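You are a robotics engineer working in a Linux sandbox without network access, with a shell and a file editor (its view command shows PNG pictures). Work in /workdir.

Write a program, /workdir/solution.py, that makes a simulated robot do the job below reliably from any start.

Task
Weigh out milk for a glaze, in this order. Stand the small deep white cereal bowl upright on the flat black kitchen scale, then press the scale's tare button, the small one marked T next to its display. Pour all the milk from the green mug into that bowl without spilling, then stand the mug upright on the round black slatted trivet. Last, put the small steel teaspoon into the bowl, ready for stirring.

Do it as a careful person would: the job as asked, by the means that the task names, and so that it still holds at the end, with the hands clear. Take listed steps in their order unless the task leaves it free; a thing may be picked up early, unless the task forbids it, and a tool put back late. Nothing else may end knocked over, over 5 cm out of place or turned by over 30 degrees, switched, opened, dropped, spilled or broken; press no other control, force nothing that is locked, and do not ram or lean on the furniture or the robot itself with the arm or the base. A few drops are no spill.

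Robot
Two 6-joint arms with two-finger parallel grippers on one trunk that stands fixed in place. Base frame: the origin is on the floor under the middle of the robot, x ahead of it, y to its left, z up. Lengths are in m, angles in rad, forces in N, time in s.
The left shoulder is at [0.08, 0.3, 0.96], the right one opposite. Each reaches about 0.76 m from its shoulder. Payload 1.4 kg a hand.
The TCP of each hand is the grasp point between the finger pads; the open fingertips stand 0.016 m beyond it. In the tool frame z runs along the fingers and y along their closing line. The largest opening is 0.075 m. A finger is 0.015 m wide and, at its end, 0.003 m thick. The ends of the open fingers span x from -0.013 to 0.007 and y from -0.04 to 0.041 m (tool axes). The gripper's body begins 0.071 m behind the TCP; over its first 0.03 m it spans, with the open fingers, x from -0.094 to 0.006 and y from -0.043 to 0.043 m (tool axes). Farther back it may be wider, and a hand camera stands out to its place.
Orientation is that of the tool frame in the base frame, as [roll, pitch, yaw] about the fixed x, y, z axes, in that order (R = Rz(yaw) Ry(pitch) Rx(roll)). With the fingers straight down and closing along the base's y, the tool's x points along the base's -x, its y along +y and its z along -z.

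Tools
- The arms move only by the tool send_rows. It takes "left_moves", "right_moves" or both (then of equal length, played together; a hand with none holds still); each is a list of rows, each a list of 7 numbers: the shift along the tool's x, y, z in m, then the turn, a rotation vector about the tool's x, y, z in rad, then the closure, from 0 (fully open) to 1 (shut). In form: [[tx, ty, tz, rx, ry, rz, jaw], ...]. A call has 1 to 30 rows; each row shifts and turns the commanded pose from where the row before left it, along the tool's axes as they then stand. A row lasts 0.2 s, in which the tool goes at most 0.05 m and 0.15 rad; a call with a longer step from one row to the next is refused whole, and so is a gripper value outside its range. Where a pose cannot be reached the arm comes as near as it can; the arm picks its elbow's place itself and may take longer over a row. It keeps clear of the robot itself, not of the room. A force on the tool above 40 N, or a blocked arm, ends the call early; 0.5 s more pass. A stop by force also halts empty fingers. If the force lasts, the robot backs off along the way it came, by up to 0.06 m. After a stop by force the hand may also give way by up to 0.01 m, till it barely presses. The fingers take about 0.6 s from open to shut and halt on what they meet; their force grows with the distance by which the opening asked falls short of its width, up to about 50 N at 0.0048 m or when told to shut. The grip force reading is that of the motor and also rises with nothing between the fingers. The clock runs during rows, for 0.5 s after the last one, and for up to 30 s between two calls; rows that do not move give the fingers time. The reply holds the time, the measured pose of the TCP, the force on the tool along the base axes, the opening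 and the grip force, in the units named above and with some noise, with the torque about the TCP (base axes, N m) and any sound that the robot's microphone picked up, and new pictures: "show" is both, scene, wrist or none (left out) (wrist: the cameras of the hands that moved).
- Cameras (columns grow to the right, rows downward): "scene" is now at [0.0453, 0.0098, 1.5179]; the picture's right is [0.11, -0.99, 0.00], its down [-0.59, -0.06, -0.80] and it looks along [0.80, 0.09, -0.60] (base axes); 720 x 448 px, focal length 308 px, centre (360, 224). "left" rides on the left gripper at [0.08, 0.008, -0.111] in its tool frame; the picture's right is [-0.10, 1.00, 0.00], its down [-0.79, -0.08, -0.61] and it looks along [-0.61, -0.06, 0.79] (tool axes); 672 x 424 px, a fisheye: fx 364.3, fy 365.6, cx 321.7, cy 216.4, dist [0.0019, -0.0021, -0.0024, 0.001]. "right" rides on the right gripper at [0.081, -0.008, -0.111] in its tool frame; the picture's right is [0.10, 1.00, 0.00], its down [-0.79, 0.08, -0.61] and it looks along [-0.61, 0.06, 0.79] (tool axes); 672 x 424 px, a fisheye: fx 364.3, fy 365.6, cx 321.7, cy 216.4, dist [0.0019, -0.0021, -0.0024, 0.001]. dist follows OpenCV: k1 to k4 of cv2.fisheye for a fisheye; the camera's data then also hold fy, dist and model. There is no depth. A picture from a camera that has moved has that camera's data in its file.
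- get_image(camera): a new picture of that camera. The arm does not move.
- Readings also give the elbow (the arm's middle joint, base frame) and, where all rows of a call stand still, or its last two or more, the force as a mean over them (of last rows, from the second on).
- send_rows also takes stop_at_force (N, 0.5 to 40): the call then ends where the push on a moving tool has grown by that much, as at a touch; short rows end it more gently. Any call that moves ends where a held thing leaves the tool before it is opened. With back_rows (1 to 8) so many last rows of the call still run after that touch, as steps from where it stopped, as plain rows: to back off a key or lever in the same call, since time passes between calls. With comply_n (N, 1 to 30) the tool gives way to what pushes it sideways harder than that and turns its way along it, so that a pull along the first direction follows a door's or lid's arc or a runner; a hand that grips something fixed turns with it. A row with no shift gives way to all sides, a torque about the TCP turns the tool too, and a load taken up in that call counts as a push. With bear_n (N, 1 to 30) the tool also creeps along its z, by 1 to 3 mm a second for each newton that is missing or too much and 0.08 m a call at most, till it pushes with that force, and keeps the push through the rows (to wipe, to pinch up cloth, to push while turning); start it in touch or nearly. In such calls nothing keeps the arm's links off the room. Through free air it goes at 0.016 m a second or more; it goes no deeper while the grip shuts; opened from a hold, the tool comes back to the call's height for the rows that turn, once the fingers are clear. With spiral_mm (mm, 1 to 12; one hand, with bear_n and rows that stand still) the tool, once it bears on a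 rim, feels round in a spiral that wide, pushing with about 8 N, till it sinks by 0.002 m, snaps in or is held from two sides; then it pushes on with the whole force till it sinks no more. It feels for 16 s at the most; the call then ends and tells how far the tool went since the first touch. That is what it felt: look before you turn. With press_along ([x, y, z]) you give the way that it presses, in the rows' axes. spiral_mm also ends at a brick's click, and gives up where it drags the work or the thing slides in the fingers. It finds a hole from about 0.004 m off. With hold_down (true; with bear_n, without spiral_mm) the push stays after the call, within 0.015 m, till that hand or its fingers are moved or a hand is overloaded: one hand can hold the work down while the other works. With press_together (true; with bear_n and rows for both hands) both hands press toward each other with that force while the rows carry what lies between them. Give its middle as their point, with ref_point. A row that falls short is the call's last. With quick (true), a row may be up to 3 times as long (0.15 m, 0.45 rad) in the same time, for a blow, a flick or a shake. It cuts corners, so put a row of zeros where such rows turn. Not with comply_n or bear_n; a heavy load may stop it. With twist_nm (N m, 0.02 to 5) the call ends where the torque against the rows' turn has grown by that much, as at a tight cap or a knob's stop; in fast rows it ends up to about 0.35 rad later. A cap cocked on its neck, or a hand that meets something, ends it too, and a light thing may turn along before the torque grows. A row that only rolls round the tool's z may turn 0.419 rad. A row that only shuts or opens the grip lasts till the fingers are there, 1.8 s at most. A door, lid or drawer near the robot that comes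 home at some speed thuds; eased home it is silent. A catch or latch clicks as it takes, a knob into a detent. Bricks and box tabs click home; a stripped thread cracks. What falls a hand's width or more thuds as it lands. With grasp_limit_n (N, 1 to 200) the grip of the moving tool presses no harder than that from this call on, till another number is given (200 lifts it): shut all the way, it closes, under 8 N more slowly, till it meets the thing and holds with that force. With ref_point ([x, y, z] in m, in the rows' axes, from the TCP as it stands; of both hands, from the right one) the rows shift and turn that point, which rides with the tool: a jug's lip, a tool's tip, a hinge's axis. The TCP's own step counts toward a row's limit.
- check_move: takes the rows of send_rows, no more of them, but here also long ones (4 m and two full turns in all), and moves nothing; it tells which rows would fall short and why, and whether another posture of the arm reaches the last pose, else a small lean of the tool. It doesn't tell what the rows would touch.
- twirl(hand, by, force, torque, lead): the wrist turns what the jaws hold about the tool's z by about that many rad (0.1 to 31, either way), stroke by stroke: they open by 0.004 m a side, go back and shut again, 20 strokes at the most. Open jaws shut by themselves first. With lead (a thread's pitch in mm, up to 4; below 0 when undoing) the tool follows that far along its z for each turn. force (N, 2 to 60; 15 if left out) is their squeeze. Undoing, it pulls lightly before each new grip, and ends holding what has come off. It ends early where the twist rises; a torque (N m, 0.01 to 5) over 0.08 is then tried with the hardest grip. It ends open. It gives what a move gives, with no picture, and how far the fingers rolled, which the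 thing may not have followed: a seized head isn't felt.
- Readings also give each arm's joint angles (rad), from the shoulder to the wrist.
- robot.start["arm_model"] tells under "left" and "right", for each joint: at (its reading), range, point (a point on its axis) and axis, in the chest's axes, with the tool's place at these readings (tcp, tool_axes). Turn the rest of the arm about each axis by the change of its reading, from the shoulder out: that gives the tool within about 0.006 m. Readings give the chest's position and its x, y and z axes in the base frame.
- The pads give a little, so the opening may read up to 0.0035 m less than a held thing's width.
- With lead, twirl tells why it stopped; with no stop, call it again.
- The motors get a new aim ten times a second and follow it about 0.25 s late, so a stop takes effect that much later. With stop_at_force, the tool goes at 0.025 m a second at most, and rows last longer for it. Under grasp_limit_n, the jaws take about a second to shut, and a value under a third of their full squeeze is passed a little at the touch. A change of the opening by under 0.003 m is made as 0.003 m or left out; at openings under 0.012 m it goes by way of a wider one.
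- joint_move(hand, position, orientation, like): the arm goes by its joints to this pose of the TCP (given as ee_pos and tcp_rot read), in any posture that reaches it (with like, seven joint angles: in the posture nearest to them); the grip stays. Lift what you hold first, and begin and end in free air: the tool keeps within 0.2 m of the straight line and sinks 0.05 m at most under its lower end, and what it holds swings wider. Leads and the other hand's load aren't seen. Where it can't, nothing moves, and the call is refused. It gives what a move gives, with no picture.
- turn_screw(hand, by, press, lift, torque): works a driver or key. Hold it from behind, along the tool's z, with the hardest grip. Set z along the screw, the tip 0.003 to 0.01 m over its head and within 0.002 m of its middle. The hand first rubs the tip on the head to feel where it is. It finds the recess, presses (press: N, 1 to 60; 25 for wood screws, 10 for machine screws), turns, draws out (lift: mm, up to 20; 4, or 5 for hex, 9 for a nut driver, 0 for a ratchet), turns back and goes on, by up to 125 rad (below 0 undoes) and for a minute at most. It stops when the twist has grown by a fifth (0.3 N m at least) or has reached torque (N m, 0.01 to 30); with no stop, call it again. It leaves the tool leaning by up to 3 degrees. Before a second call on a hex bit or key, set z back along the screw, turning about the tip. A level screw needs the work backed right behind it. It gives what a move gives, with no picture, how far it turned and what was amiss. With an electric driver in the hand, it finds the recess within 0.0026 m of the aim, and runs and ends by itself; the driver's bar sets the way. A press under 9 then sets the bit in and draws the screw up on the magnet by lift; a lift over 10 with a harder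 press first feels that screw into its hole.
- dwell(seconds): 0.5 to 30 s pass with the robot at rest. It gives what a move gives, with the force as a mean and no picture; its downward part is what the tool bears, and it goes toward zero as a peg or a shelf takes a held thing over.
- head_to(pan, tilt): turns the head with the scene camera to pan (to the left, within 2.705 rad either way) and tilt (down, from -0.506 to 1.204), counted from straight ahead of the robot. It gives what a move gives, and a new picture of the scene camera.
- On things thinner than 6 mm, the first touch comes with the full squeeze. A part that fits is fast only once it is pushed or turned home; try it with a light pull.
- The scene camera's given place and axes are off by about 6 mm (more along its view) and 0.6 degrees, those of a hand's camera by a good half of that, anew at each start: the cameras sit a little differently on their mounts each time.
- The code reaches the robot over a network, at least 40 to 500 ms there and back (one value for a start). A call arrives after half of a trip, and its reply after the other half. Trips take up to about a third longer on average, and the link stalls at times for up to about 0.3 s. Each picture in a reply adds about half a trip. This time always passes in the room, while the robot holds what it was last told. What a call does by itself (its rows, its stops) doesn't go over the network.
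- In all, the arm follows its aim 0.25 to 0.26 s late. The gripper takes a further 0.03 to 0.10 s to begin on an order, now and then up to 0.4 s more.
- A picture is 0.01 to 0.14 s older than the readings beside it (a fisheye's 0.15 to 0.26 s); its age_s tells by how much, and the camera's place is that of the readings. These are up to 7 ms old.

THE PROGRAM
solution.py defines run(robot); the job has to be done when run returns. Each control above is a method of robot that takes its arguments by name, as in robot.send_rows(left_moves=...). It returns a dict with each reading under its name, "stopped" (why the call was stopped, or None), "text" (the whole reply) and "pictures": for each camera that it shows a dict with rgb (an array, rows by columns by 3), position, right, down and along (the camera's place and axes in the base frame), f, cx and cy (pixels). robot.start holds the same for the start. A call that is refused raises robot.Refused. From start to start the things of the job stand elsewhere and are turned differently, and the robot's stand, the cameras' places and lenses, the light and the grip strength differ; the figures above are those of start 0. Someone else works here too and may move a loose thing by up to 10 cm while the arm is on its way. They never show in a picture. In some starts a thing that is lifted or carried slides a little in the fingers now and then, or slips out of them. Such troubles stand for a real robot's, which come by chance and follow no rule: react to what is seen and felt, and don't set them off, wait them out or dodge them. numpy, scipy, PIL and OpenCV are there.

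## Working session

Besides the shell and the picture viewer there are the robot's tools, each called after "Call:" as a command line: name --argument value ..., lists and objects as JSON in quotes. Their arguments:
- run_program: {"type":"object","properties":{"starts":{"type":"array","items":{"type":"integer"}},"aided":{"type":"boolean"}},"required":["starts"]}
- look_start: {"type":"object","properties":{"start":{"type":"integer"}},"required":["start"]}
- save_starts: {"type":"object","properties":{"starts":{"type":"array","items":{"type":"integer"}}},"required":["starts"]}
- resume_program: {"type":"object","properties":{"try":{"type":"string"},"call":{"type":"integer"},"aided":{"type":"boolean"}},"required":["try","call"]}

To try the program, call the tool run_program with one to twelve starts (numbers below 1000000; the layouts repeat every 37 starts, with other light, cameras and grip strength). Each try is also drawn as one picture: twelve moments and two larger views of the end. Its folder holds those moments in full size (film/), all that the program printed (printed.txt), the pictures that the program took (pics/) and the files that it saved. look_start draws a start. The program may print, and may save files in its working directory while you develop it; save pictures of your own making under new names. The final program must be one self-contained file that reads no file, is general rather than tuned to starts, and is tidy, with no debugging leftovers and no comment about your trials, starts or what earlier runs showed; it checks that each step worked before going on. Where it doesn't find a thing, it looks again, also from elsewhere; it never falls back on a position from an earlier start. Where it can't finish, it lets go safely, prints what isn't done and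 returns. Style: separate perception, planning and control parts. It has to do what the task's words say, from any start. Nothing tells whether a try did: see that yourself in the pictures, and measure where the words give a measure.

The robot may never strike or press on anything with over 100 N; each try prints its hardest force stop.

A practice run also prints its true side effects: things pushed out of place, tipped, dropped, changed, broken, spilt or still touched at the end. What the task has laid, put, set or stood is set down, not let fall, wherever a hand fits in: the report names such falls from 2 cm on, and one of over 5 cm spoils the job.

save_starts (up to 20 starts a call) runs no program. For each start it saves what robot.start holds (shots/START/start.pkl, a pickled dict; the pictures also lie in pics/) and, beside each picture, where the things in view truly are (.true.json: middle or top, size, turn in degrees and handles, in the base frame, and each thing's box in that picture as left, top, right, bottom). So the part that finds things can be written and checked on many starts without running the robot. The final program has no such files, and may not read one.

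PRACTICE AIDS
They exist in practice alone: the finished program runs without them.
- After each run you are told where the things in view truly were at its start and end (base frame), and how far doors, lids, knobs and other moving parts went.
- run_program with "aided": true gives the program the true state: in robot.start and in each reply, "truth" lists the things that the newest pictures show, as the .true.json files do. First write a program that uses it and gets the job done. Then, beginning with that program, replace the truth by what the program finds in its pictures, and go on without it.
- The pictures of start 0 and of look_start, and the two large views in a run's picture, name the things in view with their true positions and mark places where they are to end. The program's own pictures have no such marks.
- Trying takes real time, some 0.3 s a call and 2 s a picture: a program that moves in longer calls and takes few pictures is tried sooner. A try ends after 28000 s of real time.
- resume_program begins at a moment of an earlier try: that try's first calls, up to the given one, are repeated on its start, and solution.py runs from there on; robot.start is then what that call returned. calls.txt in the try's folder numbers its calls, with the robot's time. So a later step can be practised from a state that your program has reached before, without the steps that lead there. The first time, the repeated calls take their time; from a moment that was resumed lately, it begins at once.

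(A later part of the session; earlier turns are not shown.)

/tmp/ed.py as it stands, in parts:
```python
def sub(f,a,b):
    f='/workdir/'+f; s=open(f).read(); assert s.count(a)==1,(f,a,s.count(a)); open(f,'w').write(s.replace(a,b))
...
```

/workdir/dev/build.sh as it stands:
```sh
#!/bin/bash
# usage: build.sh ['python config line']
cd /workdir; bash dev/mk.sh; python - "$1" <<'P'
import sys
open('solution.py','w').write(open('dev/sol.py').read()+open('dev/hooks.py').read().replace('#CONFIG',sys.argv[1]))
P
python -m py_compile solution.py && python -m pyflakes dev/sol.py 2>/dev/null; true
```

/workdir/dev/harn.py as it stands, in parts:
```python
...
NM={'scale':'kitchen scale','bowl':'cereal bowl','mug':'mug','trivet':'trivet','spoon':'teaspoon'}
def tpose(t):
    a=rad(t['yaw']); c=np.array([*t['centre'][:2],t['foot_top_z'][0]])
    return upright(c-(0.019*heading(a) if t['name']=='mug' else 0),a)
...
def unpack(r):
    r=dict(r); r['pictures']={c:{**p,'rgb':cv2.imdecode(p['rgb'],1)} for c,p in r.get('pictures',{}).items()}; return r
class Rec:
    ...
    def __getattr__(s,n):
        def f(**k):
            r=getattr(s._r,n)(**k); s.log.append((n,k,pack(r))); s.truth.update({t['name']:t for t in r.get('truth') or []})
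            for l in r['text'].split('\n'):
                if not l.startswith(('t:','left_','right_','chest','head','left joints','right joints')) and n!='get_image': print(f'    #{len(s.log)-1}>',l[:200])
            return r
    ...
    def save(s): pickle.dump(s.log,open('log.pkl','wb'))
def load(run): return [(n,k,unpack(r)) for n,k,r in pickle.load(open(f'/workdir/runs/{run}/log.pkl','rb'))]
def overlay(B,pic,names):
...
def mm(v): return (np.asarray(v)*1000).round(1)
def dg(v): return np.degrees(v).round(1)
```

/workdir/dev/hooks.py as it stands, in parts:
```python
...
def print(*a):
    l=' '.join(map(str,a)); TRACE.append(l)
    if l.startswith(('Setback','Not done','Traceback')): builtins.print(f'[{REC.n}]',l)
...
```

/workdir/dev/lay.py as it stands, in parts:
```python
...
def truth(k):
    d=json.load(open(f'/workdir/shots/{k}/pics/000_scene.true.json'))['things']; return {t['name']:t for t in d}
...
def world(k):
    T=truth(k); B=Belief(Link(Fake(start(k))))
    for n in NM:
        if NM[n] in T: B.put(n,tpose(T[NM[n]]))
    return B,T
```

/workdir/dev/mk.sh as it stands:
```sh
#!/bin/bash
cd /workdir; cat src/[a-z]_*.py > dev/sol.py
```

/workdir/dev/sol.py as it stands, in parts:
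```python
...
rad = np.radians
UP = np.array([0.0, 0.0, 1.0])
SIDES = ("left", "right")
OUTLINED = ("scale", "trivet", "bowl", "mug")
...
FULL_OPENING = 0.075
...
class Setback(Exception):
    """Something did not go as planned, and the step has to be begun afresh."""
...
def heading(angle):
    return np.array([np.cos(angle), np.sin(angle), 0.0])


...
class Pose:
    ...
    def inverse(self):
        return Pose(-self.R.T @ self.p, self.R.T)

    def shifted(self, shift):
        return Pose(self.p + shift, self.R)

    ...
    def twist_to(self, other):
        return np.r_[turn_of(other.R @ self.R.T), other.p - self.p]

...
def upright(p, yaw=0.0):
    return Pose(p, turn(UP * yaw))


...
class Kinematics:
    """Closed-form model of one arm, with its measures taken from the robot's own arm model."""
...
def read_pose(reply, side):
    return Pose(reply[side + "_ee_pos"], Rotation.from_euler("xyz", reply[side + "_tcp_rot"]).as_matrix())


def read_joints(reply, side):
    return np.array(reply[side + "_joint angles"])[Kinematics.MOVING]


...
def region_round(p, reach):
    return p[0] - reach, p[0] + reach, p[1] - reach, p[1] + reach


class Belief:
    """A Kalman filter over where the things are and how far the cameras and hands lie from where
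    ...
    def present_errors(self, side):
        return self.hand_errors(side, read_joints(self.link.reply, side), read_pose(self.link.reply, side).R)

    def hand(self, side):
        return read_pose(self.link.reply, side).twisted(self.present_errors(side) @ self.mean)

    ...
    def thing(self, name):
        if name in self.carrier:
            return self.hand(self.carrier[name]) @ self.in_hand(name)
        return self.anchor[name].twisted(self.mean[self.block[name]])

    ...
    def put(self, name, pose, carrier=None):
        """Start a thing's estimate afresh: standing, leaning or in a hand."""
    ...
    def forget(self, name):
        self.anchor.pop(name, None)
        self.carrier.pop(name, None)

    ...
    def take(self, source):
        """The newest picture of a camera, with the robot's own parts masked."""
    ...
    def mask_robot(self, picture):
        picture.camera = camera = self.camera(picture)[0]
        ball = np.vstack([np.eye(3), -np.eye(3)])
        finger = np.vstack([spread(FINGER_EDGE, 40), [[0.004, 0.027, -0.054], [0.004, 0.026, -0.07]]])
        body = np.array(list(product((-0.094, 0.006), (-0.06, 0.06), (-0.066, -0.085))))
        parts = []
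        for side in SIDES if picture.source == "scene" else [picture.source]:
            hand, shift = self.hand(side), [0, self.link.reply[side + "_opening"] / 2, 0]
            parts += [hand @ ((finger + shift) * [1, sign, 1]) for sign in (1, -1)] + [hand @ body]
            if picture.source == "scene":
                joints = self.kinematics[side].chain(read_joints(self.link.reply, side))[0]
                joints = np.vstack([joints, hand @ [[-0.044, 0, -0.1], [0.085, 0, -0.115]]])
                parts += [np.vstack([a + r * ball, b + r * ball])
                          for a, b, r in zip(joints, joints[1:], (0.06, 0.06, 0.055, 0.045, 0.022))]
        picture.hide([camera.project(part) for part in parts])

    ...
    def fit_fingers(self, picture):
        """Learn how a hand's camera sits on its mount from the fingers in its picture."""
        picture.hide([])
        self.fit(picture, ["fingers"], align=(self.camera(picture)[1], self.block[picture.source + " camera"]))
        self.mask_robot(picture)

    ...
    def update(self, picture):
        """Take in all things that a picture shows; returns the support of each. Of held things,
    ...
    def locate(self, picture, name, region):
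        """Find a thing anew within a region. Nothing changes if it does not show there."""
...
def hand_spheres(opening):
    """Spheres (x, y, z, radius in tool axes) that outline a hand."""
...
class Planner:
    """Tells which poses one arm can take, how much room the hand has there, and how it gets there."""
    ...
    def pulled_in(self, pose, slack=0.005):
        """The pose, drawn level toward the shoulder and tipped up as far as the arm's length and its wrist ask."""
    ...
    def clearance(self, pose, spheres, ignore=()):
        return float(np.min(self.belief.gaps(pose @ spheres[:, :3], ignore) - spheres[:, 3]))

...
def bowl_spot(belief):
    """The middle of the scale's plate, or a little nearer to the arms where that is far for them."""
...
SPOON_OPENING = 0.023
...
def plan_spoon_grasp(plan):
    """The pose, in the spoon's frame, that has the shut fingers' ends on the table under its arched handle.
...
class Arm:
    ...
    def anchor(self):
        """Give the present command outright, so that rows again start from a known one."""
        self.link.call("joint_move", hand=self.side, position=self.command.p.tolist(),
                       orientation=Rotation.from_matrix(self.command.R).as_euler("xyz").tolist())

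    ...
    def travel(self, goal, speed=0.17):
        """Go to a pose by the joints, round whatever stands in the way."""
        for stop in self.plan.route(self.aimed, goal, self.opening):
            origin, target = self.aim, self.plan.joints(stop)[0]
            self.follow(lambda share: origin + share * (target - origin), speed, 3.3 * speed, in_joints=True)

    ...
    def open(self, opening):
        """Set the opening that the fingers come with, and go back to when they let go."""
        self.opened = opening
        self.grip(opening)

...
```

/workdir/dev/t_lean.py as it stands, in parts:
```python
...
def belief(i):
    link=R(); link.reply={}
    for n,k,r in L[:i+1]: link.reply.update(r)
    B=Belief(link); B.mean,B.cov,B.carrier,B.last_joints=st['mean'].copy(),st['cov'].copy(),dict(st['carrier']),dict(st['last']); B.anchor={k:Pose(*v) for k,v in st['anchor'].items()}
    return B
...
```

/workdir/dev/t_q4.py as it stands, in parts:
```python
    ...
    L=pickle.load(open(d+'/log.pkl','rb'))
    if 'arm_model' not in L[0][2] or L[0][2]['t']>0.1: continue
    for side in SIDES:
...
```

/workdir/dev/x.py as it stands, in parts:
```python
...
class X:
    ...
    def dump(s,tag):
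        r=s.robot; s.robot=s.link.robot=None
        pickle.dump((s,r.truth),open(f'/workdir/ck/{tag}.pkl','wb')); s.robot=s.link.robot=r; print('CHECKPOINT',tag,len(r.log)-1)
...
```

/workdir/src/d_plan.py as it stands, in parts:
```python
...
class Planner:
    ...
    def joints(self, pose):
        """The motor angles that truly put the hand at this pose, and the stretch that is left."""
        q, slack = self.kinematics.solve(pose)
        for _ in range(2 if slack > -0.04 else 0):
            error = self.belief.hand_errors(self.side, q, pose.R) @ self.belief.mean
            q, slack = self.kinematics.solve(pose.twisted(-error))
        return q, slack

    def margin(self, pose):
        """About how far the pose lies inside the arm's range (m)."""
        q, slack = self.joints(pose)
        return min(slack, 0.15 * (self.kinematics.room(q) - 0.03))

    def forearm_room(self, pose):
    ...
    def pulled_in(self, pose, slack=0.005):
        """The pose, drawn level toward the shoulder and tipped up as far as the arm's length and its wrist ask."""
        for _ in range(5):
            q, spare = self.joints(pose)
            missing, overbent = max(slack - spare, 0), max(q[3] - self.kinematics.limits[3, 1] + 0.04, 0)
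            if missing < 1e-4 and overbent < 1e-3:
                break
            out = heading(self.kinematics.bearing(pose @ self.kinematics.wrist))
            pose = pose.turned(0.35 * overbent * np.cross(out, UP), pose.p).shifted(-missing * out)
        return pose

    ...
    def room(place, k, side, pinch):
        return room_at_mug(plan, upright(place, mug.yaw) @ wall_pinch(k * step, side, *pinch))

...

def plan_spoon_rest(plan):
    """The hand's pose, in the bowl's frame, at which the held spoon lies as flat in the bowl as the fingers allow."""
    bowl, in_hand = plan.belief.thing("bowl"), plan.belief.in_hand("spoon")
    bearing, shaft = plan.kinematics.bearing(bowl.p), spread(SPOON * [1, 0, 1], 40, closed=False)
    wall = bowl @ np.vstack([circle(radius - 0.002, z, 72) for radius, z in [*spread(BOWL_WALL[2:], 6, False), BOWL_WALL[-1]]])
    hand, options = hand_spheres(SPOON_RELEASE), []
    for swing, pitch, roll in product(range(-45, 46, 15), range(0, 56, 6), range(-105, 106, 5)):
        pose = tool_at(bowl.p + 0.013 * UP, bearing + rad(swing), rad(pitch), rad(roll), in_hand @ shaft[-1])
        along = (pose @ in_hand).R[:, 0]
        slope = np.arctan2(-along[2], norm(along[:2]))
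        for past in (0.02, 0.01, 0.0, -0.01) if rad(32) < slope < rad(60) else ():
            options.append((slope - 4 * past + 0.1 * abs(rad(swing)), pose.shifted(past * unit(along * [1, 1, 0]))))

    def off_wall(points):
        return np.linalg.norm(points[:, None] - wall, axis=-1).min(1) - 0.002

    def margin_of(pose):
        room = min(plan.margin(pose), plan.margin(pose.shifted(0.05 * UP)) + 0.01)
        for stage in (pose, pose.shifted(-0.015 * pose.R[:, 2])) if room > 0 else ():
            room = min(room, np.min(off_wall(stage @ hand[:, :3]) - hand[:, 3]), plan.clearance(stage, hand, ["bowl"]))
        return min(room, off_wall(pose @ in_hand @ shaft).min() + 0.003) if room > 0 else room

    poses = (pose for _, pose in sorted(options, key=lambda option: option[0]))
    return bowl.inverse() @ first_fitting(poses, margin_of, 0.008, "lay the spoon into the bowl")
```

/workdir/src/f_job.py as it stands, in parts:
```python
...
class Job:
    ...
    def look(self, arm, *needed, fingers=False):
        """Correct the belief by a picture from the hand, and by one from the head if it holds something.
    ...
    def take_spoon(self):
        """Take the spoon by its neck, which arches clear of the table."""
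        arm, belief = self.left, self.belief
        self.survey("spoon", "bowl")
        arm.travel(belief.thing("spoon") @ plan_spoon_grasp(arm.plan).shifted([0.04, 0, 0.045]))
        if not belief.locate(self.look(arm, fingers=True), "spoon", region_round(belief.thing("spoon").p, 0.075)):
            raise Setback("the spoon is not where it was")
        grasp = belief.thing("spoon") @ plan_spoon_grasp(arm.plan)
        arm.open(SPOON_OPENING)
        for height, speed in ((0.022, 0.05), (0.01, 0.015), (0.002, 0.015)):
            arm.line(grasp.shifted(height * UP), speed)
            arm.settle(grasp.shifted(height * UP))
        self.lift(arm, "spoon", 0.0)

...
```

```bash
cd /workdir/dev; cat > t_gain.py <<'E'
from harn import *
import sys,glob,os
class R: pass
out=[]
for pre in sys.argv[1:]:
  for d in sorted(glob.glob(f'/workdir/runs/{pre}*')):
    L=pickle.load(open(d+'/log.pkl','rb'))
    if 'arm_model' not in L[0][2]: continue
    link=R(); link.reply=dict(L[0][2]); B=Belief(link); B.DRIFT=np.array([0.03]*3+[0.008]*3); truth={}
    for s in SIDES: B.cov[B.block[s+' drift'],B.block[s+' drift']]=np.diag(B.DRIFT**2)
    for i,(n,k,r) in enumerate(L):
        if n=='refused': continue
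        truth.update({t['name']:t for t in r.get('truth') or []})
        link.reply={**link.reply,**r}
        if n=='get_image' and k['camera'] in SIDES:
            side=k['camera']
            if link.reply[side+'_opening']<0.02: continue
            link.reply={**link.reply,**unpack(r)}
            for nm in OUTLINED:
                t=truth.get(NM[nm]); B.forget(nm)
                if t and t['foot_top_z'][0]<0.9 and t.get('tilt',0)<2:
                    B.put(nm,tpose(t)); b=B.block[nm]; B.cov[b,b]=np.eye(6)*1e-8
            pic=B.take(side)
            if link.reply[side+'_opening']>0.07: B.fit_fingers(pic)
            s=B.update(pic); good=[a for a,v in s.items() if v and v>.6]
            q=read_joints(link.reply,side); rp=read_pose(link.reply,side); tw=rp.twist_to(B.hand(side))
            o=heading(-B.kinematics[side].sign*q[0]); sd=np.cross(UP,o)
            E=B.present_errors(side); sig=np.sqrt(sd@(E@B.cov@E.T)[:3,:3]@sd)
            if good:
                out.append((os.path.basename(d),side,i,q,tw,sig,len(good)))
                if len(sys.argv)<4: print(os.path.basename(d),side[0],i,dg(q),'pitch err %.1f +- %.1f'%(dg(tw[:3]@sd),dg(sig)),'out,up',mm([tw[3:]@o,tw[5]]),good)
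pickle.dump(out,open('/tmp/gain.pkl','wb'))
E
export OMP_NUM_THREADS=1; python t_gain.py 046_start62 043_start43 | grep ' l '
```

```text
046_start62 l 7 [16.9 41.3 51.  48.9 90.2  0. ] pitch err 6.7 +- 0.4 out,up [-10.1 -19.4] ['scale', 'bowl', 'mug']
046_start62 l 10 [-11.2  34.6  62.   39.3  75.5  28.3] pitch err 7.9 +- 0.4 out,up [ -4.  -20.7] ['scale', 'bowl']
046_start62 l 14 [  2.5  40.9  52.5  53.5 122.1  68.5] pitch err 0.7 +- 0.4 out,up [7.1 2.2] ['bowl']
046_start62 l 23 [17.8 38.1 55.3 41.5 89.9 -4.2] pitch err 6.6 +- 0.3 out,up [ -8.1 -23. ] ['scale', 'bowl', 'mug']
046_start62 l 26 [-12.9  32.1  66.4  37.   74.1  26.1] pitch err 7.9 +- 0.4 out,up [ -2.8 -21.2] ['scale', 'bowl']
046_start62 l 29 [  2.4  40.   53.9  52.7 121.9  68.5] pitch err 3.4 +- 0.4 out,up [ -2.3 -18.4] ['bowl']
046_start62 l 32 [  0.2  42.6  57.4  45.  119.8  66.2] pitch err 3.9 +- 0.3 out,up [ -1.6 -18.6] ['bowl']
046_start62 l 55 [14.1 18.2 81.7 38.8 85.9 49.9] pitch err 7.0 +- 0.4 out,up [ -3.1 -19.6] ['scale', 'bowl']
046_start62 l 130 [20.6 31.3 56.2 55.  89.9 -3.9] pitch err 6.6 +- 0.4 out,up [ -9.8 -19.5] ['scale', 'bowl']
046_start62 l 151 [ 12.7  53.4  37.6  73.3  75.  106.2] pitch err 10.5 +- 0.5 out,up [-12.4 -31.1] ['scale', 'bowl']
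046_start62 l 160 [ 12.7  53.7  38.   73.2  75.1 106.5] pitch err 10.9 +- 0.5 out,up [-15.5 -35.5] ['scale', 'bowl']
046_start62 l 169 [ 12.7  53.5  37.4  73.2  75.  106.9] pitch err 11.6 +- 0.4 out,up [-15.2 -37.6] ['scale', 'bowl']
046_start62 l 178 [ 12.6  53.5  37.5  73.2  75.  106.6] pitch err 11.2 +- 0.4 out,up [-11.  -32.8] ['scale', 'bowl']
046_start62 l 187 [ 12.9  54.   36.   72.6  75.  106.5] pitch err 12.1 +- 0.4 out,up [-16.8 -36.9] ['scale', 'bowl']
043_start43 l 7 [13.  45.5 43.9 53.  90.2  0.1] pitch err -3.8 +- 0.4 out,up [-8.3  7.4] ['scale', 'trivet', 'bowl', 'mug']
043_start43 l 10 [-18.7  32.2  67.6  45.6  73.7  25.9] pitch err -2.5 +- 0.4 out,up [-6.  11.2] ['scale', 'bowl']
043_start43 l 14 [ -9.9  30.   76.8  36.5  64.  -59. ] pitch err -1.3 +- 0.3 out,up [-10.8   8.5] ['scale', 'bowl']
043_start43 l 16 [ -7.8  35.7  75.1  32.7  64.6 -57.4] pitch err -1.7 +- 0.3 out,up [-12.8   7.8] ['bowl']
043_start43 l 36 [ 9.9 26.8 72.9 48.8 86.7 50.7] pitch err -3.7 +- 0.4 out,up [-3.7  9.9] ['scale', 'bowl', 'mug']
043_start43 l 115 [15.5 28.4 68.5 48.6 90.5 -4.5] pitch err -4.0 +- 0.4 out,up [-7.   5.8] ['scale', 'bowl']
043_start43 l 136 [ 14.8  56.4  34.3  85.  105.4 -78.5] pitch err -5.0 +- 0.5 out,up [-10.5   2.4] ['scale', 'bowl']
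```

```bash
cd /workdir/dev; export OMP_NUM_THREADS=1; time python t_gain.py 043 045 046; cat > t_gain2.py <<'E'
from harn import *
import glob
D=pickle.load(open('/tmp/gain.pkl','rb'))
L=pickle.load(open('/workdir/runs/046_start62/log.pkl','rb')); K={s:Kinematics(L[0][2],s) for s in SIDES}
by={}
for d,side,i,q,tw,sig,n in D: by.setdefault((d,side),[]).append((i,q,tw,n))
for (d,side),v in sorted(by.items()):
    if side=='left':
        print(d[4:],' '.join('%d/%d:%.1f'%(dg(q[3]),dg(q[4]),dg(tw[:3]@np.cross(UP,heading(-q[0])))) for i,q,tw,n in sorted(v,key=lambda x:x[1][3]) if n>1))
E
python t_gain2.py
```

```text
start41 28/90:0.0 45/89:-0.3 46/85:-0.1 55/75:-0.2 83/76:-0.3
start42 45/85:-1.3 49/90:-1.3 57/75:-0.5 64/89:-1.0 78/76:-1.3
start43 36/64:-1.3 45/73:-2.5 48/90:-4.0 48/86:-3.7 53/90:-3.8 85/105:-5.0
start45 29/90:-2.2 33/87:-2.1 42/60:-2.2 47/71:-2.3 48/60:-2.3 55/71:-2.6 76/95:-2.4 76/95:-2.3 76/95:-2.5
start46 42/86:0.5 45/90:0.6 50/61:-0.0 55/77:0.6 56/59:0.1 62/90:0.7 85/103:0.5
start73 43/90:-0.6 47/88:-0.9 52/76:-1.0
start47 39/85:3.1 41/90:3.4 45/74:3.5 53/89:3.4 65/80:3.4
start48 43/75:-1.6 44/75:-1.4 45/88:-1.4 48/90:-1.0 49/92:-0.8 55/68:-1.2 57/69:-1.3 60/92:-0.7 62/67:-1.2 65/68:-1.3
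start49 27/90:5.0 30/90:4.9 41/74:4.3 41/89:4.7 43/87:4.5
start50 26/57:-0.8 47/90:-1.6 49/87:-1.6 49/90:-1.5 62/77:-1.0 86/102:-2.0
start52 47/84:-2.7 49/90:-2.6 65/88:-2.4 76/78:-1.7
start53 25/56:-1.7 30/90:-1.5 36/90:-1.7 48/91:-2.2 49/88:-1.7 57/77:-1.7
start54 40/74:1.2 42/87:0.8 44/90:1.2 45/91:1.2 49/76:1.8 58/79:1.3 58/91:0.9 66/78:1.6
start55 29/57:-0.7 32/89:-1.1 44/73:-1.1 49/91:-1.2 50/88:-1.1 82/105:-1.7
start57 36/88:4.5 46/90:4.3 46/104:5.1 49/75:4.8 50/75:4.4 54/89:4.1 81/79:4.0
start58 45/84:0.3 49/89:-0.2 60/75:0.5 65/87:-0.4 81/101:-1.1
start59 40/69:3.1 41/88:1.8 44/90:1.7 47/68:3.4 52/77:3.1 59/92:1.3 72/82:1.9 84/104:-0.1
start60 32/72:0.8 38/70:0.9 44/87:-0.1 48/90:-0.0 59/78:0.4 63/91:-0.3 82/107:-1.3
start61 32/91:0.3 32/90:0.3 46/91:0.1 47/89:-0.0 54/78:1.1
start62 37/74:7.9 38/85:7.0 39/75:7.9 41/89:6.6 48/90:6.7 55/89:6.6 72/75:12.1 73/75:10.9 73/75:11.6 73/75:11.2 73/75:10.5
start63 42/84:0.1 46/90:0.3 54/74:0.0 59/88:0.3 83/100:-0.0
start64 42/84:-0.6 44/90:0.2 46/88:0.1 52/102:1.4 53/73:-1.4 54/73:-1.3 58/87:-0.1 83/101:0.6 86/99:-0.1
start65 25/56:-1.8 31/90:-1.5 49/90:-1.6 49/87:-1.5 59/76:-1.6 76/107:-1.2
start66 38/70:-0.3 43/72:-0.5 45/90:-1.2 45/69:-0.1 46/86:-1.3 49/90:-1.2 57/75:-0.2 81/105:-1.7
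real	0m41.021s
user	0m40.283s
sys	0m0.464s
```

```bash
cd /workdir; cp -r src dev/src_046; cd dev; cat lay.py | head -40; cat > t_spv.py <<'E'
from lay import *
import sys
for k in range(37):
    B,T=world(k); L=Planner('left',B)
    spot=bowl_spot(B); B.put('bowl',upright(spot)); B.put('mug',B.thing('trivet').shifted(.018*UP))
    g=plan_spoon_grasp(L); o=[k,mm(B.thing('spoon').p[:2]),dg(B.thing('spoon').yaw)]
    for a,h in ((.04,.045),(.02,.06),(.04,.07),(.06,.06)):
        P=L.pulled_in(B.thing('spoon')@g.shifted([a,0,h])); o+=[mm(L.clearance(P,hand_spheres(FULL_OPENING)))]
    print(*o,'grasp',mm(L.clearance(B.thing('spoon')@g,hand_spheres(SPOON_OPENING),['spoon','table'])))
E
python t_spv.py
```

```text
from harn import *
import json
class Fake:
    Refused=ValueError
    def __init__(s,st): s.start=st
def truth(k):
    d=json.load(open(f'/workdir/shots/{k}/pics/000_scene.true.json'))['things']; return {t['name']:t for t in d}
def start(k): return pickle.load(open(f'/workdir/shots/{k}/start.pkl','rb'))
def world(k):
    T=truth(k); B=Belief(Link(Fake(start(k))))
    for n in NM:
        if NM[n] in T: B.put(n,tpose(T[NM[n]]))
    return B,T
0 [551. 180.] 90.0 32.7 49.9 57.3 46.9 grasp 40.8
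1 [560. 261.] 99.0 35.3 47.9 56.8 49.1 grasp 31.9
2 [540. 130.] 90.0 32.7 45.5 54.3 46.3 grasp 10.7
3 [538. 241.] -69.0 38.2 52.1 58.8 48.1 grasp 89.1
4 [507.  55.] -109.0 38.5 52.0 63.3 54.1 grasp 31.4
5 [523. 107.] -77.0 26.9 30.9 43.5 42.1 grasp 24.1
6 [555. 220.] 95.0 17.4 35.4 45.4 36.2 grasp 10.1
7 [523. 307.] -115.0 35.4 47.4 56.9 48.8 grasp 72.9
8 [514. 201.] 90.0 37.9 49.8 58.9 51.5 grasp 50.2
9 [540. 208.] 90.0 19.5 37.6 48.9 37.8 grasp 10.8
10 [498. 180.] 90.0 24.4 36.1 46.2 39.8 grasp 10.1
11 [511. 314.] -108.0 37.9 49.8 59.1 51.5 grasp 40.2
12 [535. 197.] -68.0 36.2 51.1 58.0 47.2 grasp 85.9
13 [527. 148.] 77.0 37.1 51.0 59.9 50.2 grasp 23.0
14 [491. 180.] 90.0 38.3 48.9 56.9 48.7 grasp 46.2
15 [490. 180.] 90.0 39.7 50.9 60.0 52.8 grasp 38.4
16 [511. 245.] -72.0 38.3 51.8 61.9 52.9 grasp 86.3
17 [554. 403.] -92.0 35.3 49.5 57.0 48.9 grasp 115.5
18 [551. 124.] 76.0 32.3 44.6 47.6 41.3 grasp 29.6
19 [521. 236.] -97.0 31.6 46.8 56.5 46.4 grasp 28.0
20 [503. 239.] -98.0 41.0 52.1 56.0 47.3 grasp 37.7
21 [545. 207.] 89.0 19.5 40.2 50.0 36.2 grasp 22.1
22 [496. 130.] 90.0 28.4 40.7 50.2 43.2 grasp 10.8
23 [504. 108.] 94.0 32.6 44.5 54.2 46.0 grasp 46.5
24 [506. 116.] -75.0 33.3 48.1 58.2 47.3 grasp 36.0
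25 [529. 155.] -82.0 27.2 39.5 43.8 36.5 grasp 18.2
26 [509. 180.] 90.0 23.6 35.3 45.9 39.1 grasp 10.3
27 [493. 180.] 90.0 38.2 48.9 56.9 48.8 grasp 34.4
28 [551. 139.] 93.0 29.9 43.9 52.1 43.1 grasp 14.2
29 [552. 180.] 90.0 16.8 34.2 44.6 32.0 grasp 17.0
30 [495. 209.] 86.0 41.3 52.9 61.9 54.8 grasp 75.4
31 [493. 180.] 90.0 23.7 35.3 45.4 39.1 grasp 10.1
32 [556. 215.] -87.0 32.1 47.7 45.6 35.5 grasp 11.0
33 [559. 180.] 90.0 23.5 40.7 51.8 41.4 grasp 10.5
34 [556. 180.] 90.0 24.5 40.0 48.5 42.1 grasp 10.5
35 [512. 268.] -69.0 38.2 51.7 61.8 52.2 grasp 84.0
36 [611. 185.] -93.0 38.6 53.2 63.1 53.4 grasp 93.9
```

```bash
cd /workdir/dev; python - <<'E'
from ed import *
sub('src/d_plan.py','''    def margin(self, pose):
        """About how far the pose lies inside the arm's range (m)."""
        q, slack = self.joints(pose)
        return min(slack, 0.15 * (self.kinematics.room(q) - 0.03))
''','''    def wrist_room(self, q):
        """How much farther the wrist can bend down. One that is bent farther than it reads stops well short."""
        offset = self.belief.mean[self.belief.block[self.side]][3]
        return self.kinematics.limits[3, 1] - 3 * max(offset, 0) - q[3]

    def margin(self, pose):
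        """About how far the pose lies inside the arm's range (m)."""
        q, slack = self.joints(pose)
        return min(slack, 0.15 * (min(self.kinematics.room(q), self.wrist_room(q)) - 0.03))
''')
sub('src/d_plan.py','max(q[3] - self.kinematics.limits[3, 1] + 0.04, 0)','max(0.04 - self.wrist_room(q), 0)')
sub('src/d_plan.py','''def plan_spoon_rest(plan):''','''def spoon_outlooks(plan):
    """Free poses from which the whole spoon shows. They are much like the grasp, so the hand errs alike in both."""
    spoon, grasp = plan.belief.thing("spoon"), plan_spoon_grasp(plan)
    poses = (plan.pulled_in(spoon @ grasp.shifted([ahead, 0, height]))
             for ahead, height in ((0.04, 0.045), (0.02, 0.07), (0.04, 0.1)))
    return [pose for pose in poses if plan.clearance(pose, hand_spheres(FULL_OPENING)) > 0.012]


def plan_spoon_rest(plan):''')
sub('src/f_job.py','''        arm.travel(belief.thing("spoon") @ plan_spoon_grasp(arm.plan).shifted([0.04, 0, 0.045]))
        if not belief.locate(self.look(arm, fingers=True), "spoon", region_round(belief.thing("spoon").p, 0.075)):
            raise Setback("the spoon is not where it was")
''','''        for outlook in spoon_outlooks(arm.plan):
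            arm.travel(outlook)
            if belief.locate(self.look(arm, fingers=True), "spoon", region_round(belief.thing("spoon").p, 0.075)):
                break
        else:
            raise Setback("the spoon is not where it was")
''')
E
bash mk.sh; cat t_plan.py; cat > t_spg2.py <<'E'
from lay import *
import sys
for k in range(37):
  o=[k]
  for off in (0,3,6.5):
    B,T=world(k); L,R=Planner('left',B),Planner('right',B); B.mean[B.block['left'].start+3]=rad(off)
    spot=bowl_spot(B); B.put('bowl',upright(spot)); B.put('mug',B.thing('trivet').shifted(.018*UP))
    try:
        g=plan_spoon_grasp(L); P=B.thing('spoon')@g; y=P.R[:,1]
        o+=['| up',dg(np.arcsin(-np.sign(y[0])*y[2])),'lean',dg(np.arcsin(g.R[2,0])),'q4',dg(L.joints(P)[0][3]),len(spoon_outlooks(L))]
        B.forget('spoon'); B.anchor['spoon']=g.inverse(); B.carrier['spoon']='left'
        r=B.thing('bowl')@plan_spoon_rest(L); s=r@g.inverse(); o+=['slope',dg(np.arcsin(-s.R[2,0]))]
    except Setback as e: o+=[e]
  print(*o,flush=True)
E
OMP_NUM_THREADS=1 python t_spg2.py
```

```text
from lay import *
import sys,time
for k in map(int,sys.argv[1:]) if sys.argv[1:] else range(37):
    B,T=world(k); L,R=Planner('left',B),Planner('right',B); t0=time.time(); o=[k]
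    try:
        spot=bowl_spot(B); g=plan_bowl_grasp(L,spot); o+=['bowl pitch',int(np.degrees(np.arcsin(-g.R[2,2])))]
        B.put('bowl',upright(spot)); p=plan_press([L,R]); o+=[p[0],int(1e3*[L,R][p[0]=='right'].clearance(B.thing('scale')@p[1],hand_spheres(0),['scale','table']))]
        pos=[Pour(R,tool_at(np.array([.058,0,.052]),np.pi,rad(a)).inverse()) for a in (10,27,35)]; o+=['r',round(R.kinematics.distance(spot),3),*[f'{mm(po.margin):.0f}/{po.short*1e3:.0f}/{dg(po.lip):.0f}' for po in pos]]
        for i in range(6):
            m=B.thing('mug'); g=plan_handle_grasp(R,m)
            if g: o+=['HANDLE',int(round(np.degrees(wrap(azimuth(g.R[:,2])-np.pi)))),int(round(np.degrees(np.arcsin(-g.R[2,2]))))]; break
            pin,goal=plan_mug_turn(R); o+=['T(%d/%d,%d,%d)'%(round(np.degrees(np.arcsin(-pin.R[2,2]))),round(1000*(pin@[.003,0,.017])@heading(azimuth(pin.R[:,2]))),round(np.degrees(wrap(goal.yaw-m.yaw))),1000*norm(goal.p-m.p))]; B.put('mug',goal)
        B.put('mug',B.thing('trivet').shifted(.018*UP))
        g=plan_spoon_grasp(L); o+=['sp',dg(g.R[2,1])]
        B.forget('spoon'); B.anchor['spoon']=g.inverse(); B.carrier['spoon']='left'
        r=B.thing('bowl')@plan_spoon_rest(L); s=r@g.inverse(); o+=['slope',dg(np.arcsin(-s.R[2,0]))]
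    except Setback as e: o+=['FAIL',str(e)]
    print(*o,'%.0fs'%(time.time()-t0),flush=True)
0 | up -8.0 lean 11.9 q4 79.4 3 slope 55.8 | up -12.0 lean 11.7 q4 69.9 3 slope 56.9 | up -12.0 lean 11.7 q4 63.0 3 slope 55.6
1 | up -8.0 lean 11.9 q4 77.4 3 slope 55.8 | up -12.0 lean 11.7 q4 68.4 3 slope 56.9 | up -12.0 lean 11.7 q4 61.7 3 slope 55.6
2 | up -12.0 lean 11.7 q4 75.8 3 slope 55.6 | up -12.0 lean 11.7 q4 72.9 3 slope 55.6 | up -16.0 lean 11.5 q4 60.0 3 slope 55.4
3 | up 8.0 lean 11.9 q4 80.4 3 slope 38.1 | up 4.0 lean 12.0 q4 69.8 3 slope 38.1 | up 0.0 lean 12.0 q4 59.4 3 slope 38.1
4 | up -4.0 lean 12.0 q4 75.0 3 slope 56.9 | up -4.0 lean 12.0 q4 72.1 3 slope 56.9 | up -8.0 lean 11.9 q4 59.5 3 slope 56.9
5 | up 4.0 lean 12.0 q4 75.5 3 slope 47.2 | up 4.0 lean 12.0 q4 72.5 3 slope 47.2 | up 4.0 lean 19.9 q4 60.9 3 slope 43.0
6 | up -8.0 lean 11.9 q4 78.0 3 slope 49.3 | up -12.0 lean 11.7 q4 68.9 3 slope 50.4 | up -12.0 lean 11.7 q4 62.2 3 slope 42.8
7 | up -8.0 lean 11.9 q4 77.9 3 slope 44.1 | up -8.0 lean 11.9 q4 72.1 3 slope 43.0 | up -12.0 lean 11.7 q4 61.7 3 slope 42.8
8 | up -4.0 lean 12.0 q4 77.0 3 slope 50.4 | up -4.0 lean 12.0 q4 71.4 3 slope 49.5 | up -8.0 lean 11.9 q4 63.1 3 slope 50.4
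9 | up -4.0 lean 12.0 q4 80.6 3 slope 43.3 | up -8.0 lean 11.9 q4 71.4 3 slope 44.1 | up -12.0 lean 11.7 q4 59.7 3 slope 44.1
10 | up -0.0 lean 12.0 q4 81.4 3 slope 37.6 | up -4.0 lean 12.0 q4 73.2 3 slope 38.1 | up -8.0 lean 11.9 q4 62.7 3 slope 38.1
11 | up -4.0 lean 12.0 q4 78.0 3 slope 38.1 | up -4.0 lean 12.0 q4 72.6 3 slope 37.3 | up -8.0 lean 11.9 q4 62.3 3 slope 43.0
12 | up 8.0 lean 11.9 q4 80.1 3 slope 53.4 | up 4.0 lean 12.0 q4 69.6 3 slope 53.5 | up 0.0 lean 12.0 q4 59.2 3 slope 53.6
13 | up -4.0 lean 12.0 q4 80.1 3 slope 56.9 | up -8.0 lean 11.9 q4 67.8 3 slope 56.9 | up -8.0 lean 11.9 q4 61.7 3 slope 55.8
14 | up -0.0 lean 12.0 q4 82.2 3 slope 40.8 | up -4.0 lean 12.0 q4 71.8 3 slope 44.1 | up -8.0 lean 11.9 q4 61.6 3 slope 44.1
15 | up -0.0 lean 12.0 q4 81.9 3 slope 46.8 | up -4.0 lean 12.0 q4 71.6 3 slope 50.4 | up -8.0 lean 11.9 q4 61.5 3 slope 50.4
16 | up 8.0 lean 11.9 q4 75.9 3 slope 46.8 | up 8.0 lean 11.9 q4 73.0 3 slope 46.8 | up 4.0 lean 12.0 q4 62.9 3 slope 46.8
17 | up -8.0 lean 11.9 q4 79.1 3 slope 37.1 | up -12.0 lean 11.7 q4 69.7 3 slope 38.1 | up -12.0 lean 11.7 q4 62.8 3 slope 42.8
18 | up -8.0 lean 11.9 q4 78.7 3 slope 55.8 | up -12.0 lean 11.7 q4 68.2 3 slope 56.9 | up -12.0 lean 11.7 q4 61.3 3 slope 55.6
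19 | up 0.0 lean 12.0 q4 77.2 3 slope 40.8 | up 0.0 lean 12.0 q4 71.8 3 slope 43.5 | up -4.0 lean 12.0 q4 63.1 3 slope 44.1
20 | up 4.0 lean 12.0 q4 81.2 3 slope 40.8 | up 0.0 lean 12.0 q4 70.7 3 slope 40.8 | up -4.0 lean 12.0 q4 60.3 3 slope 40.8
21 | up -4.0 lean 12.0 q4 81.9 3 slope 43.3 | up -8.0 lean 11.9 q4 72.3 3 slope 46.8 | up -12.0 lean 11.7 q4 60.2 3 slope 50.4
22 | up -4.0 lean 12.0 q4 81.3 3 slope 43.3 | up -8.0 lean 11.9 q4 73.1 3 slope 44.1 | up -12.0 lean 11.7 q4 62.4 3 slope 44.1
23 | up -12.0 lean 11.7 q4 77.9 3 slope 50.4 | up -12.0 lean 11.7 q4 71.2 3 slope 49.1 | up -16.0 lean 11.5 q4 60.2 3 slope 42.6
24 | up 8.0 lean 11.9 q4 79.8 3 slope 53.8 | up 8.0 lean 19.8 q4 65.7 3 slope 57.3 | up 8.0 lean 19.8 q4 62.4 3 slope 57.3
25 | up 8.0 lean 11.9 q4 82.2 3 slope 50.1 | up 4.0 lean 12.0 q4 71.1 3 slope 49.9 | up 0.0 lean 12.0 q4 62.7 3 slope 46.8
26 | up -4.0 lean 12.0 q4 78.7 3 slope 44.1 | up -4.0 lean 12.0 q4 73.1 3 slope 43.3 | up -8.0 lean 11.9 q4 62.1 3 slope 43.0
27 | up -0.0 lean 12.0 q4 82.7 3 slope 40.8 | up -4.0 lean 12.0 q4 72.1 3 slope 44.1 | up -8.0 lean 11.9 q4 61.9 3 slope 44.1
28 | up -16.0 lean 11.5 q4 75.0 3 slope 56.9 | up -16.0 lean 11.5 q4 72.1 3 slope 56.9 | up -20.0 lean 11.3 q4 59.1 3 slope 56.9
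29 | up -8.0 lean 11.9 q4 79.9 3 slope 49.3 | up -12.0 lean 11.7 q4 70.3 3 slope 50.4 | up -16.0 lean 11.5 q4 58.0 3 slope 50.4
30 | up 4.0 lean 12.0 q4 82.3 3 slope 49.9 | up -0.0 lean 12.0 q4 71.9 3 slope 49.7 | up -4.0 lean 12.0 q4 61.5 3 slope 49.5
31 | up -0.0 lean 12.0 q4 80.2 3 slope 37.6 | up -4.0 lean 12.0 q4 72.2 3 slope 38.1 | up -8.0 lean 11.9 q4 61.9 3 slope 38.1
32 | up 0.0 lean 12.0 q4 80.8 3 slope 46.8 | up -4.0 lean 12.0 q4 68.1 3 slope 46.8 | up -4.0 lean 12.0 q4 62.2 3 slope 49.5
33 | up -12.0 lean 11.7 q4 75.7 3 slope 50.4 | up -12.0 lean 11.7 q4 72.8 3 slope 50.4 | up -16.0 lean 11.5 q4 59.6 3 slope 50.4
34 | up -12.0 lean 11.7 q4 74.5 3 slope 50.4 | up -12.0 lean 11.7 q4 71.5 3 slope 50.4 | up -16.0 lean 11.5 q4 58.8 3 slope 50.4
35 | up 8.0 lean 11.9 q4 75.6 3 slope 46.8 | up 8.0 lean 11.9 q4 72.7 3 slope 46.8 | up 4.0 lean 12.0 q4 62.7 3 slope 46.8
36 | up -12.0 lean 11.7 q4 71.4 3 slope 59.6 | up -12.0 lean 11.7 q4 68.4 3 slope 59.6 | up -16.0 lean 11.5 q4 56.4 3 slope 59.1
```

```bash
cd /workdir/dev; export OMP_NUM_THREADS=1; sed 's/t0=time.time(); o=\[k\]/t0=time.time(); o=[k]; B.mean[B.block["left"].start+3]=B.mean[B.block["right"].start+3]=rad(6)/' t_plan.py > t_plan6.py; (python t_plan6.py $(seq 0 18) > /tmp/a.txt &  python t_plan6.py $(seq 19 36) > /tmp/b.txt; wait); cat /tmp/a.txt /tmp/b.txt; ./build.sh "Job.TRIES=5"
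```

```text
0 bowl pitch 43 left 20 r 0.757 11/0/-80 13/20/-90 -2/30/-90 T(28/5,-100,74) HANDLE 0 27 sp 11.9 slope 55.6 8s
1 bowl pitch 37 left 25 r 0.74 11/0/-80 14/0/-80 11/30/-90 T(28/5,-110,24) HANDLE 0 35 sp 11.9 slope 55.6 8s
2 bowl pitch 37 left 42 r 0.719 14/0/-110 13/0/-90 12/0/-80 T(15/0,-40,100) T(28/5,-70,25) HANDLE 0 35 sp 15.8 slope 56.9 10s
3 bowl pitch 55 left 40 r 0.654 14/0/-110 13/0/-90 13/0/-90 T(28/5,-40,25) HANDLE 0 35 sp 4.0 slope 37.8 4s
4 bowl pitch 37 left 42 r 0.717 14/0/-110 13/0/-90 14/0/-80 T(22/5,-60,50) HANDLE 0 35 sp -8.0 slope 56.9 6s
5 bowl pitch 49 left 30 r 0.74 11/0/-80 14/0/-80 11/30/-90 HANDLE 0 24 sp 4.0 slope 43.0 3s
6 bowl pitch 49 left 16 r 0.757 11/0/-80 12/20/-90 -3/30/-90 T(28/5,-50,49) HANDLE 0 30 sp 11.9 slope 42.8 5s
7 bowl pitch 55 left 21 r 0.74 11/0/-80 14/0/-80 11/30/-90 HANDLE 0 27 sp -11.9 slope 42.8 3s
8 bowl pitch 43 left 29 r 0.74 11/0/-80 14/0/-80 10/30/-90 T(28/5,-20,111) T(28/5,-100,35) HANDLE 0 35 sp 8.0 slope 50.4 7s
9 bowl pitch 49 left 24 r 0.74 11/0/-80 14/0/-80 11/30/-90 HANDLE 0 27 sp 11.9 slope 44.1 3s
10 bowl pitch 55 left 43 r 0.71 14/0/-110 13/0/-90 14/0/-80 HANDLE 0 35 sp 8.0 slope 38.1 2s
11 bowl pitch 55 left 17 r 0.763 11/0/-80 13/30/-90 -8/30/-90 T(17/5,80,111) HANDLE 0 27 sp -8.0 slope 43.0 4s
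12 bowl pitch 37 left 34 r 0.697 14/0/-110 13/0/-90 13/0/-90 T(28/5,-120,103) HANDLE 0 35 sp 0.0 slope 53.6 6s
13 bowl pitch 43 left 27 r 0.722 14/0/-110 13/0/-90 10/0/-80 T(28/5,-130,0) HANDLE 0 27 sp 8.0 slope 55.8 5s
14 bowl pitch 55 left 25 r 0.74 11/0/-80 14/0/-80 11/30/-90 T(28/5,60,55) T(28/5,90,0) HANDLE 0 27 sp 8.0 slope 44.1 6s
15 bowl pitch 49 left 26 r 0.74 11/0/-80 14/0/-80 11/30/-90 T(22/5,-100,127) HANDLE 0 35 sp 8.0 slope 50.4 6s
16 bowl pitch 43 left 26 r 0.74 11/0/-80 14/0/-80 11/30/-90 T(17/5,-100,127) HANDLE 0 35 sp 4.0 slope 46.8 6s
17 bowl pitch 55 left 17 r 0.769 11/0/-80 12/30/-90 -11/20/-70 T(22/5,-100,0) HANDLE 0 27 sp -11.9 slope 42.8 3s
18 bowl pitch 43 left 20 r 0.746 11/0/-80 13/0/-80 8/30/-90 T(15/0,110,127) HANDLE 0 27 sp 11.9 slope 55.6 7s
19 bowl pitch 49 left 25 r 0.74 11/0/-80 14/0/-80 10/30/-90 T(13/-13,50,158) HANDLE 0 24 sp -4.0 slope 44.1 6s
20 bowl pitch 55 left 16 r 0.744 11/0/-80 14/0/-80 9/30/-90 HANDLE 0 27 sp -4.0 slope 40.8 2s
21 bowl pitch 49 left 19 r 0.753 11/0/-80 13/20/-90 1/30/-90 T(28/5,-30,75) T(28/5,-100,55) HANDLE 0 27 sp 11.9 slope 50.4 8s
22 bowl pitch 55 left 41 r 0.681 14/0/-110 13/0/-90 13/0/-90 T(22/5,-120,55) HANDLE 0 35 sp 11.9 slope 44.1 4s
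23 bowl pitch 49 left 29 r 0.74 11/0/-80 14/0/-80 10/30/-90 T(28/5,-100,111) HANDLE 0 35 sp 15.8 slope 50.4 6s
24 bowl pitch 37 left 38 r 0.705 14/0/-110 13/0/-90 13/0/-90 HANDLE 0 27 sp 8.0 slope 57.3 5s
25 bowl pitch 49 left 24 r 0.74 11/0/-80 14/0/-80 10/30/-90 T(28/5,60,0) HANDLE 0 27 sp 0.0 slope 46.8 4s
26 bowl pitch 55 left 43 r 0.719 14/0/-110 13/0/-90 13/0/-80 T(17/5,-60,74) HANDLE 0 35 sp 8.0 slope 43.0 5s
27 bowl pitch 55 left 44 r 0.74 11/0/-80 14/0/-80 10/30/-90 HANDLE 0 27 sp 8.0 slope 44.1 3s
28 bowl pitch 37 left 18 r 0.74 11/0/-80 14/0/-80 10/30/-90 HANDLE 0 27 sp 15.8 slope 55.4 6s
29 bowl pitch 49 left 18 r 0.754 11/0/-80 13/20/-90 -0/30/-90 HANDLE 0 27 sp 11.9 slope 49.1 4s
30 bowl pitch 43 left 17 r 0.771 11/0/-80 10/30/-90 -12/20/-70 T(15/0,-30,50) HANDLE 0 27 sp 4.0 slope 46.8 6s
31 bowl pitch 63 left 43 r 0.705 14/0/-110 13/0/-90 13/0/-90 T(28/5,-50,0) HANDLE 0 35 sp 8.0 slope 38.1 3s
32 bowl pitch 43 left 13 r 0.76 11/0/-80 9/20/-90 -6/30/-90 HANDLE 0 35 sp -4.0 slope 49.5 4s
33 bowl pitch 43 left 23 r 0.74 11/0/-80 14/0/-80 10/30/-90 T(22/5,-110,35) HANDLE 0 35 sp 15.8 slope 50.4 6s
34 bowl pitch 43 left 26 r 0.74 11/0/-80 14/0/-80 11/30/-90 T(15/0,50,90) T(28/5,80,111) HANDLE 0 27 sp 15.8 slope 50.4 6s
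35 bowl pitch 49 left 22 r 0.75 11/0/-80 9/0/-80 4/30/-90 HANDLE 0 27 sp 4.0 slope 46.8 3s
36 bowl pitch 26 right 23 r 0.719 14/0/-110 13/0/-90 12/0/-80 T(15/0,40,167) T(28/5,100,24) HANDLE 0 27 sp -15.8 slope 59.1 6s
```

Call:
run_program --starts '[62,57,49,47]' --aided true

```text
start 62: the program ran to its end; ended at 159 s after 94 calls; force stops 0; side effects: none; picture: runs/047_start62/film.png
truly, at the start (base frame, m): cereal bowl middle [0.701, 0.333, 0.914], turned -175.0 degrees; kitchen scale middle [0.68, 0.112, 0.889], turned -90.0 degrees; kitchen scale tare button middle [0.594, 0.057, 0.899], slid to -0.0 (shut 0.0, open 0.002); mug middle [0.581, -0.049, 0.927], turned 99.0 degrees; trivet middle [0.633, -0.225, 0.889], turned 88.0 degrees; teaspoon middle [0.529, 0.155, 0.887], turned -82.0 degrees; cutlery drawer middle [0.731, 0.149, 0.725], slid to 0.0 (shut 0.0, open 0.4)
truly, at the end (base frame, m): cereal bowl middle [0.701, 0.333, 0.914], turned -175.0 degrees; kitchen scale middle [0.68, 0.112, 0.889], turned -90.0 degrees; kitchen scale tare button middle [0.594, 0.057, 0.899], slid to -0.0 (shut 0.0, open 0.002); mug middle [0.581, -0.049, 0.927], turned 99.0 degrees; trivet middle [0.633, -0.225, 0.889], turned 88.0 degrees; teaspoon middle [0.529, 0.155, 0.887], turned -82.0 degrees
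truly, parts that move: kitchen scale tare button slides from 0 (shut) to 2 (open) mm: -0 at the start, -0 to -0 on the way, -0 at the end; cutlery drawer slides from 0 (shut) to 400 (open) mm: 0 at the start, 0 to 0 on the way, 0 at the end
[14] Setback: the bowl is not where it was.
[33] Setback: the bowl is not where it was.
[51] Setback: the bowl is not where it was.
[69] Setback: the bowl is not where it was.
[87] Setback: the bowl is not where it was.
[94] Not done: stand the bowl on the scale; press tare; pour the milk into the bowl; stand the mug on the trivet; put the teaspoon into the bowl.
[ 94   159] cpu 10

start 57: the program ran to its end; ended at 229 s after 140 calls; force stops 0; side effects: none; picture: runs/047_start57/film.png
truly, at the start (base frame, m): cereal bowl middle [0.659, 0.408, 0.914], turned -117.0 degrees; kitchen scale middle [0.68, 0.153, 0.889], turned -90.0 degrees; kitchen scale tare button middle [0.594, 0.098, 0.899], slid to -0.0 (shut 0.0, open 0.002); mug middle [0.697, 0.014, 0.927], turned -178.0 degrees; trivet middle [0.571, -0.224, 0.889], turned 119.0 degrees; teaspoon middle [0.503, 0.239, 0.887], turned -98.0 degrees
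truly, at the end (base frame, m): cereal bowl middle [0.67, 0.141, 0.932], turned -143.0 degrees; kitchen scale middle [0.68, 0.153, 0.889], turned -90.0 degrees; kitchen scale tare button middle [0.594, 0.098, 0.899], slid to -0.0 (shut 0.0, open 0.002); mug middle [0.553, -0.227, 0.945], turned -170.0 degrees; trivet middle [0.571, -0.224, 0.889], turned 119.0 degrees; teaspoon middle [0.689, 0.17, 0.946], turned -117.0 degrees
truly, parts that move: kitchen scale tare button slides from 0 (shut) to 2 (open) mm: -0 at the start, -0 to 1 on the way, -0 at the end; cutlery drawer slides from 0 (shut) to 400 (open) mm: 0 at the start, 0 to 0 on the way, 0 at the end
[140   229] cpu 12

start 49: the program ran to its end; ended at 343 s after 184 calls; force stops 0; side effects: teaspoon was let fall 2 cm into its place; picture: runs/047_start49/film.png
truly, at the start (base frame, m): cereal bowl middle [0.7, 0.228, 0.914], turned -170.0 degrees; kitchen scale middle [0.68, 0.015, 0.889], turned -90.0 degrees; kitchen scale tare button middle [0.594, -0.04, 0.899], slid to -0.0 (shut 0.0, open 0.002); mug middle [0.667, -0.145, 0.927], turned 14.0 degrees; trivet middle [0.58, -0.313, 0.889], turned -179.0 degrees; teaspoon middle [0.535, 0.197, 0.887], turned -68.0 degrees; cutlery drawer middle [0.731, 0.049, 0.725], slid to 0.0 (shut 0.0, open 0.4)
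truly, at the end (base frame, m): cereal bowl middle [0.695, 0.018, 0.932], turned 177.0 degrees; kitchen scale middle [0.68, 0.015, 0.889], turned -90.0 degrees; kitchen scale tare button middle [0.594, -0.04, 0.899], slid to -0.0 (shut 0.0, open 0.002); mug middle [0.561, -0.313, 0.945], turned -168.0 degrees; trivet middle [0.58, -0.313, 0.889], turned -179.0 degrees; teaspoon middle [0.724, 0.027, 0.946], turned -150.0 degrees
truly, parts that move: kitchen scale tare button slides from 0 (shut) to 2 (open) mm: -0 at the start, -0 to 1.2 on the way, -0 at the end; cutlery drawer slides from 0 (shut) to 400 (open) mm: 0 at the start, 0 to 0 on the way, 0 at the end
[10] Setback: the bowl is not where it was.
[184   343] cpu 18

start 47: the program ran to its end; ended at 257 s after 151 calls; force stops 0; side effects: none; picture: runs/047_start47/film.png
truly, at the start (base frame, m): cereal bowl middle [0.569, 0.386, 0.914], turned 41.0 degrees; kitchen scale middle [0.638, 0.1, 0.889], turned -90.0 degrees; kitchen scale tare button middle [0.552, 0.045, 0.899], slid to -0.0 (shut 0.0, open 0.002); mug middle [0.734, -0.15, 0.927], turned -153.0 degrees; trivet middle [0.551, -0.22, 0.889], turned 3.0 degrees; teaspoon middle [0.498, 0.18, 0.887], turned 90.0 degrees
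truly, at the end (base frame, m): cereal bowl middle [0.648, 0.096, 0.932], turned 11.0 degrees; kitchen scale middle [0.638, 0.1, 0.889], turned -90.0 degrees; kitchen scale tare button middle [0.552, 0.045, 0.899], slid to -0.0 (shut 0.0, open 0.002); mug middle [0.531, -0.215, 0.945], turned 167.0 degrees; trivet middle [0.551, -0.22, 0.889], turned 3.0 degrees; teaspoon middle [0.651, 0.059, 0.947], turned 88.0 degrees
truly, parts that move: kitchen scale tare button slides from 0 (shut) to 2 (open) mm: -0 at the start, -0 to 1.4 on the way, -0 at the end; cutlery drawer slides from 0 (shut) to 400 (open) mm: 0 at the start, 0 to 0 on the way, 0 at the end
[9] Setback: the bowl is not where it was.
[151   257] cpu 13
```

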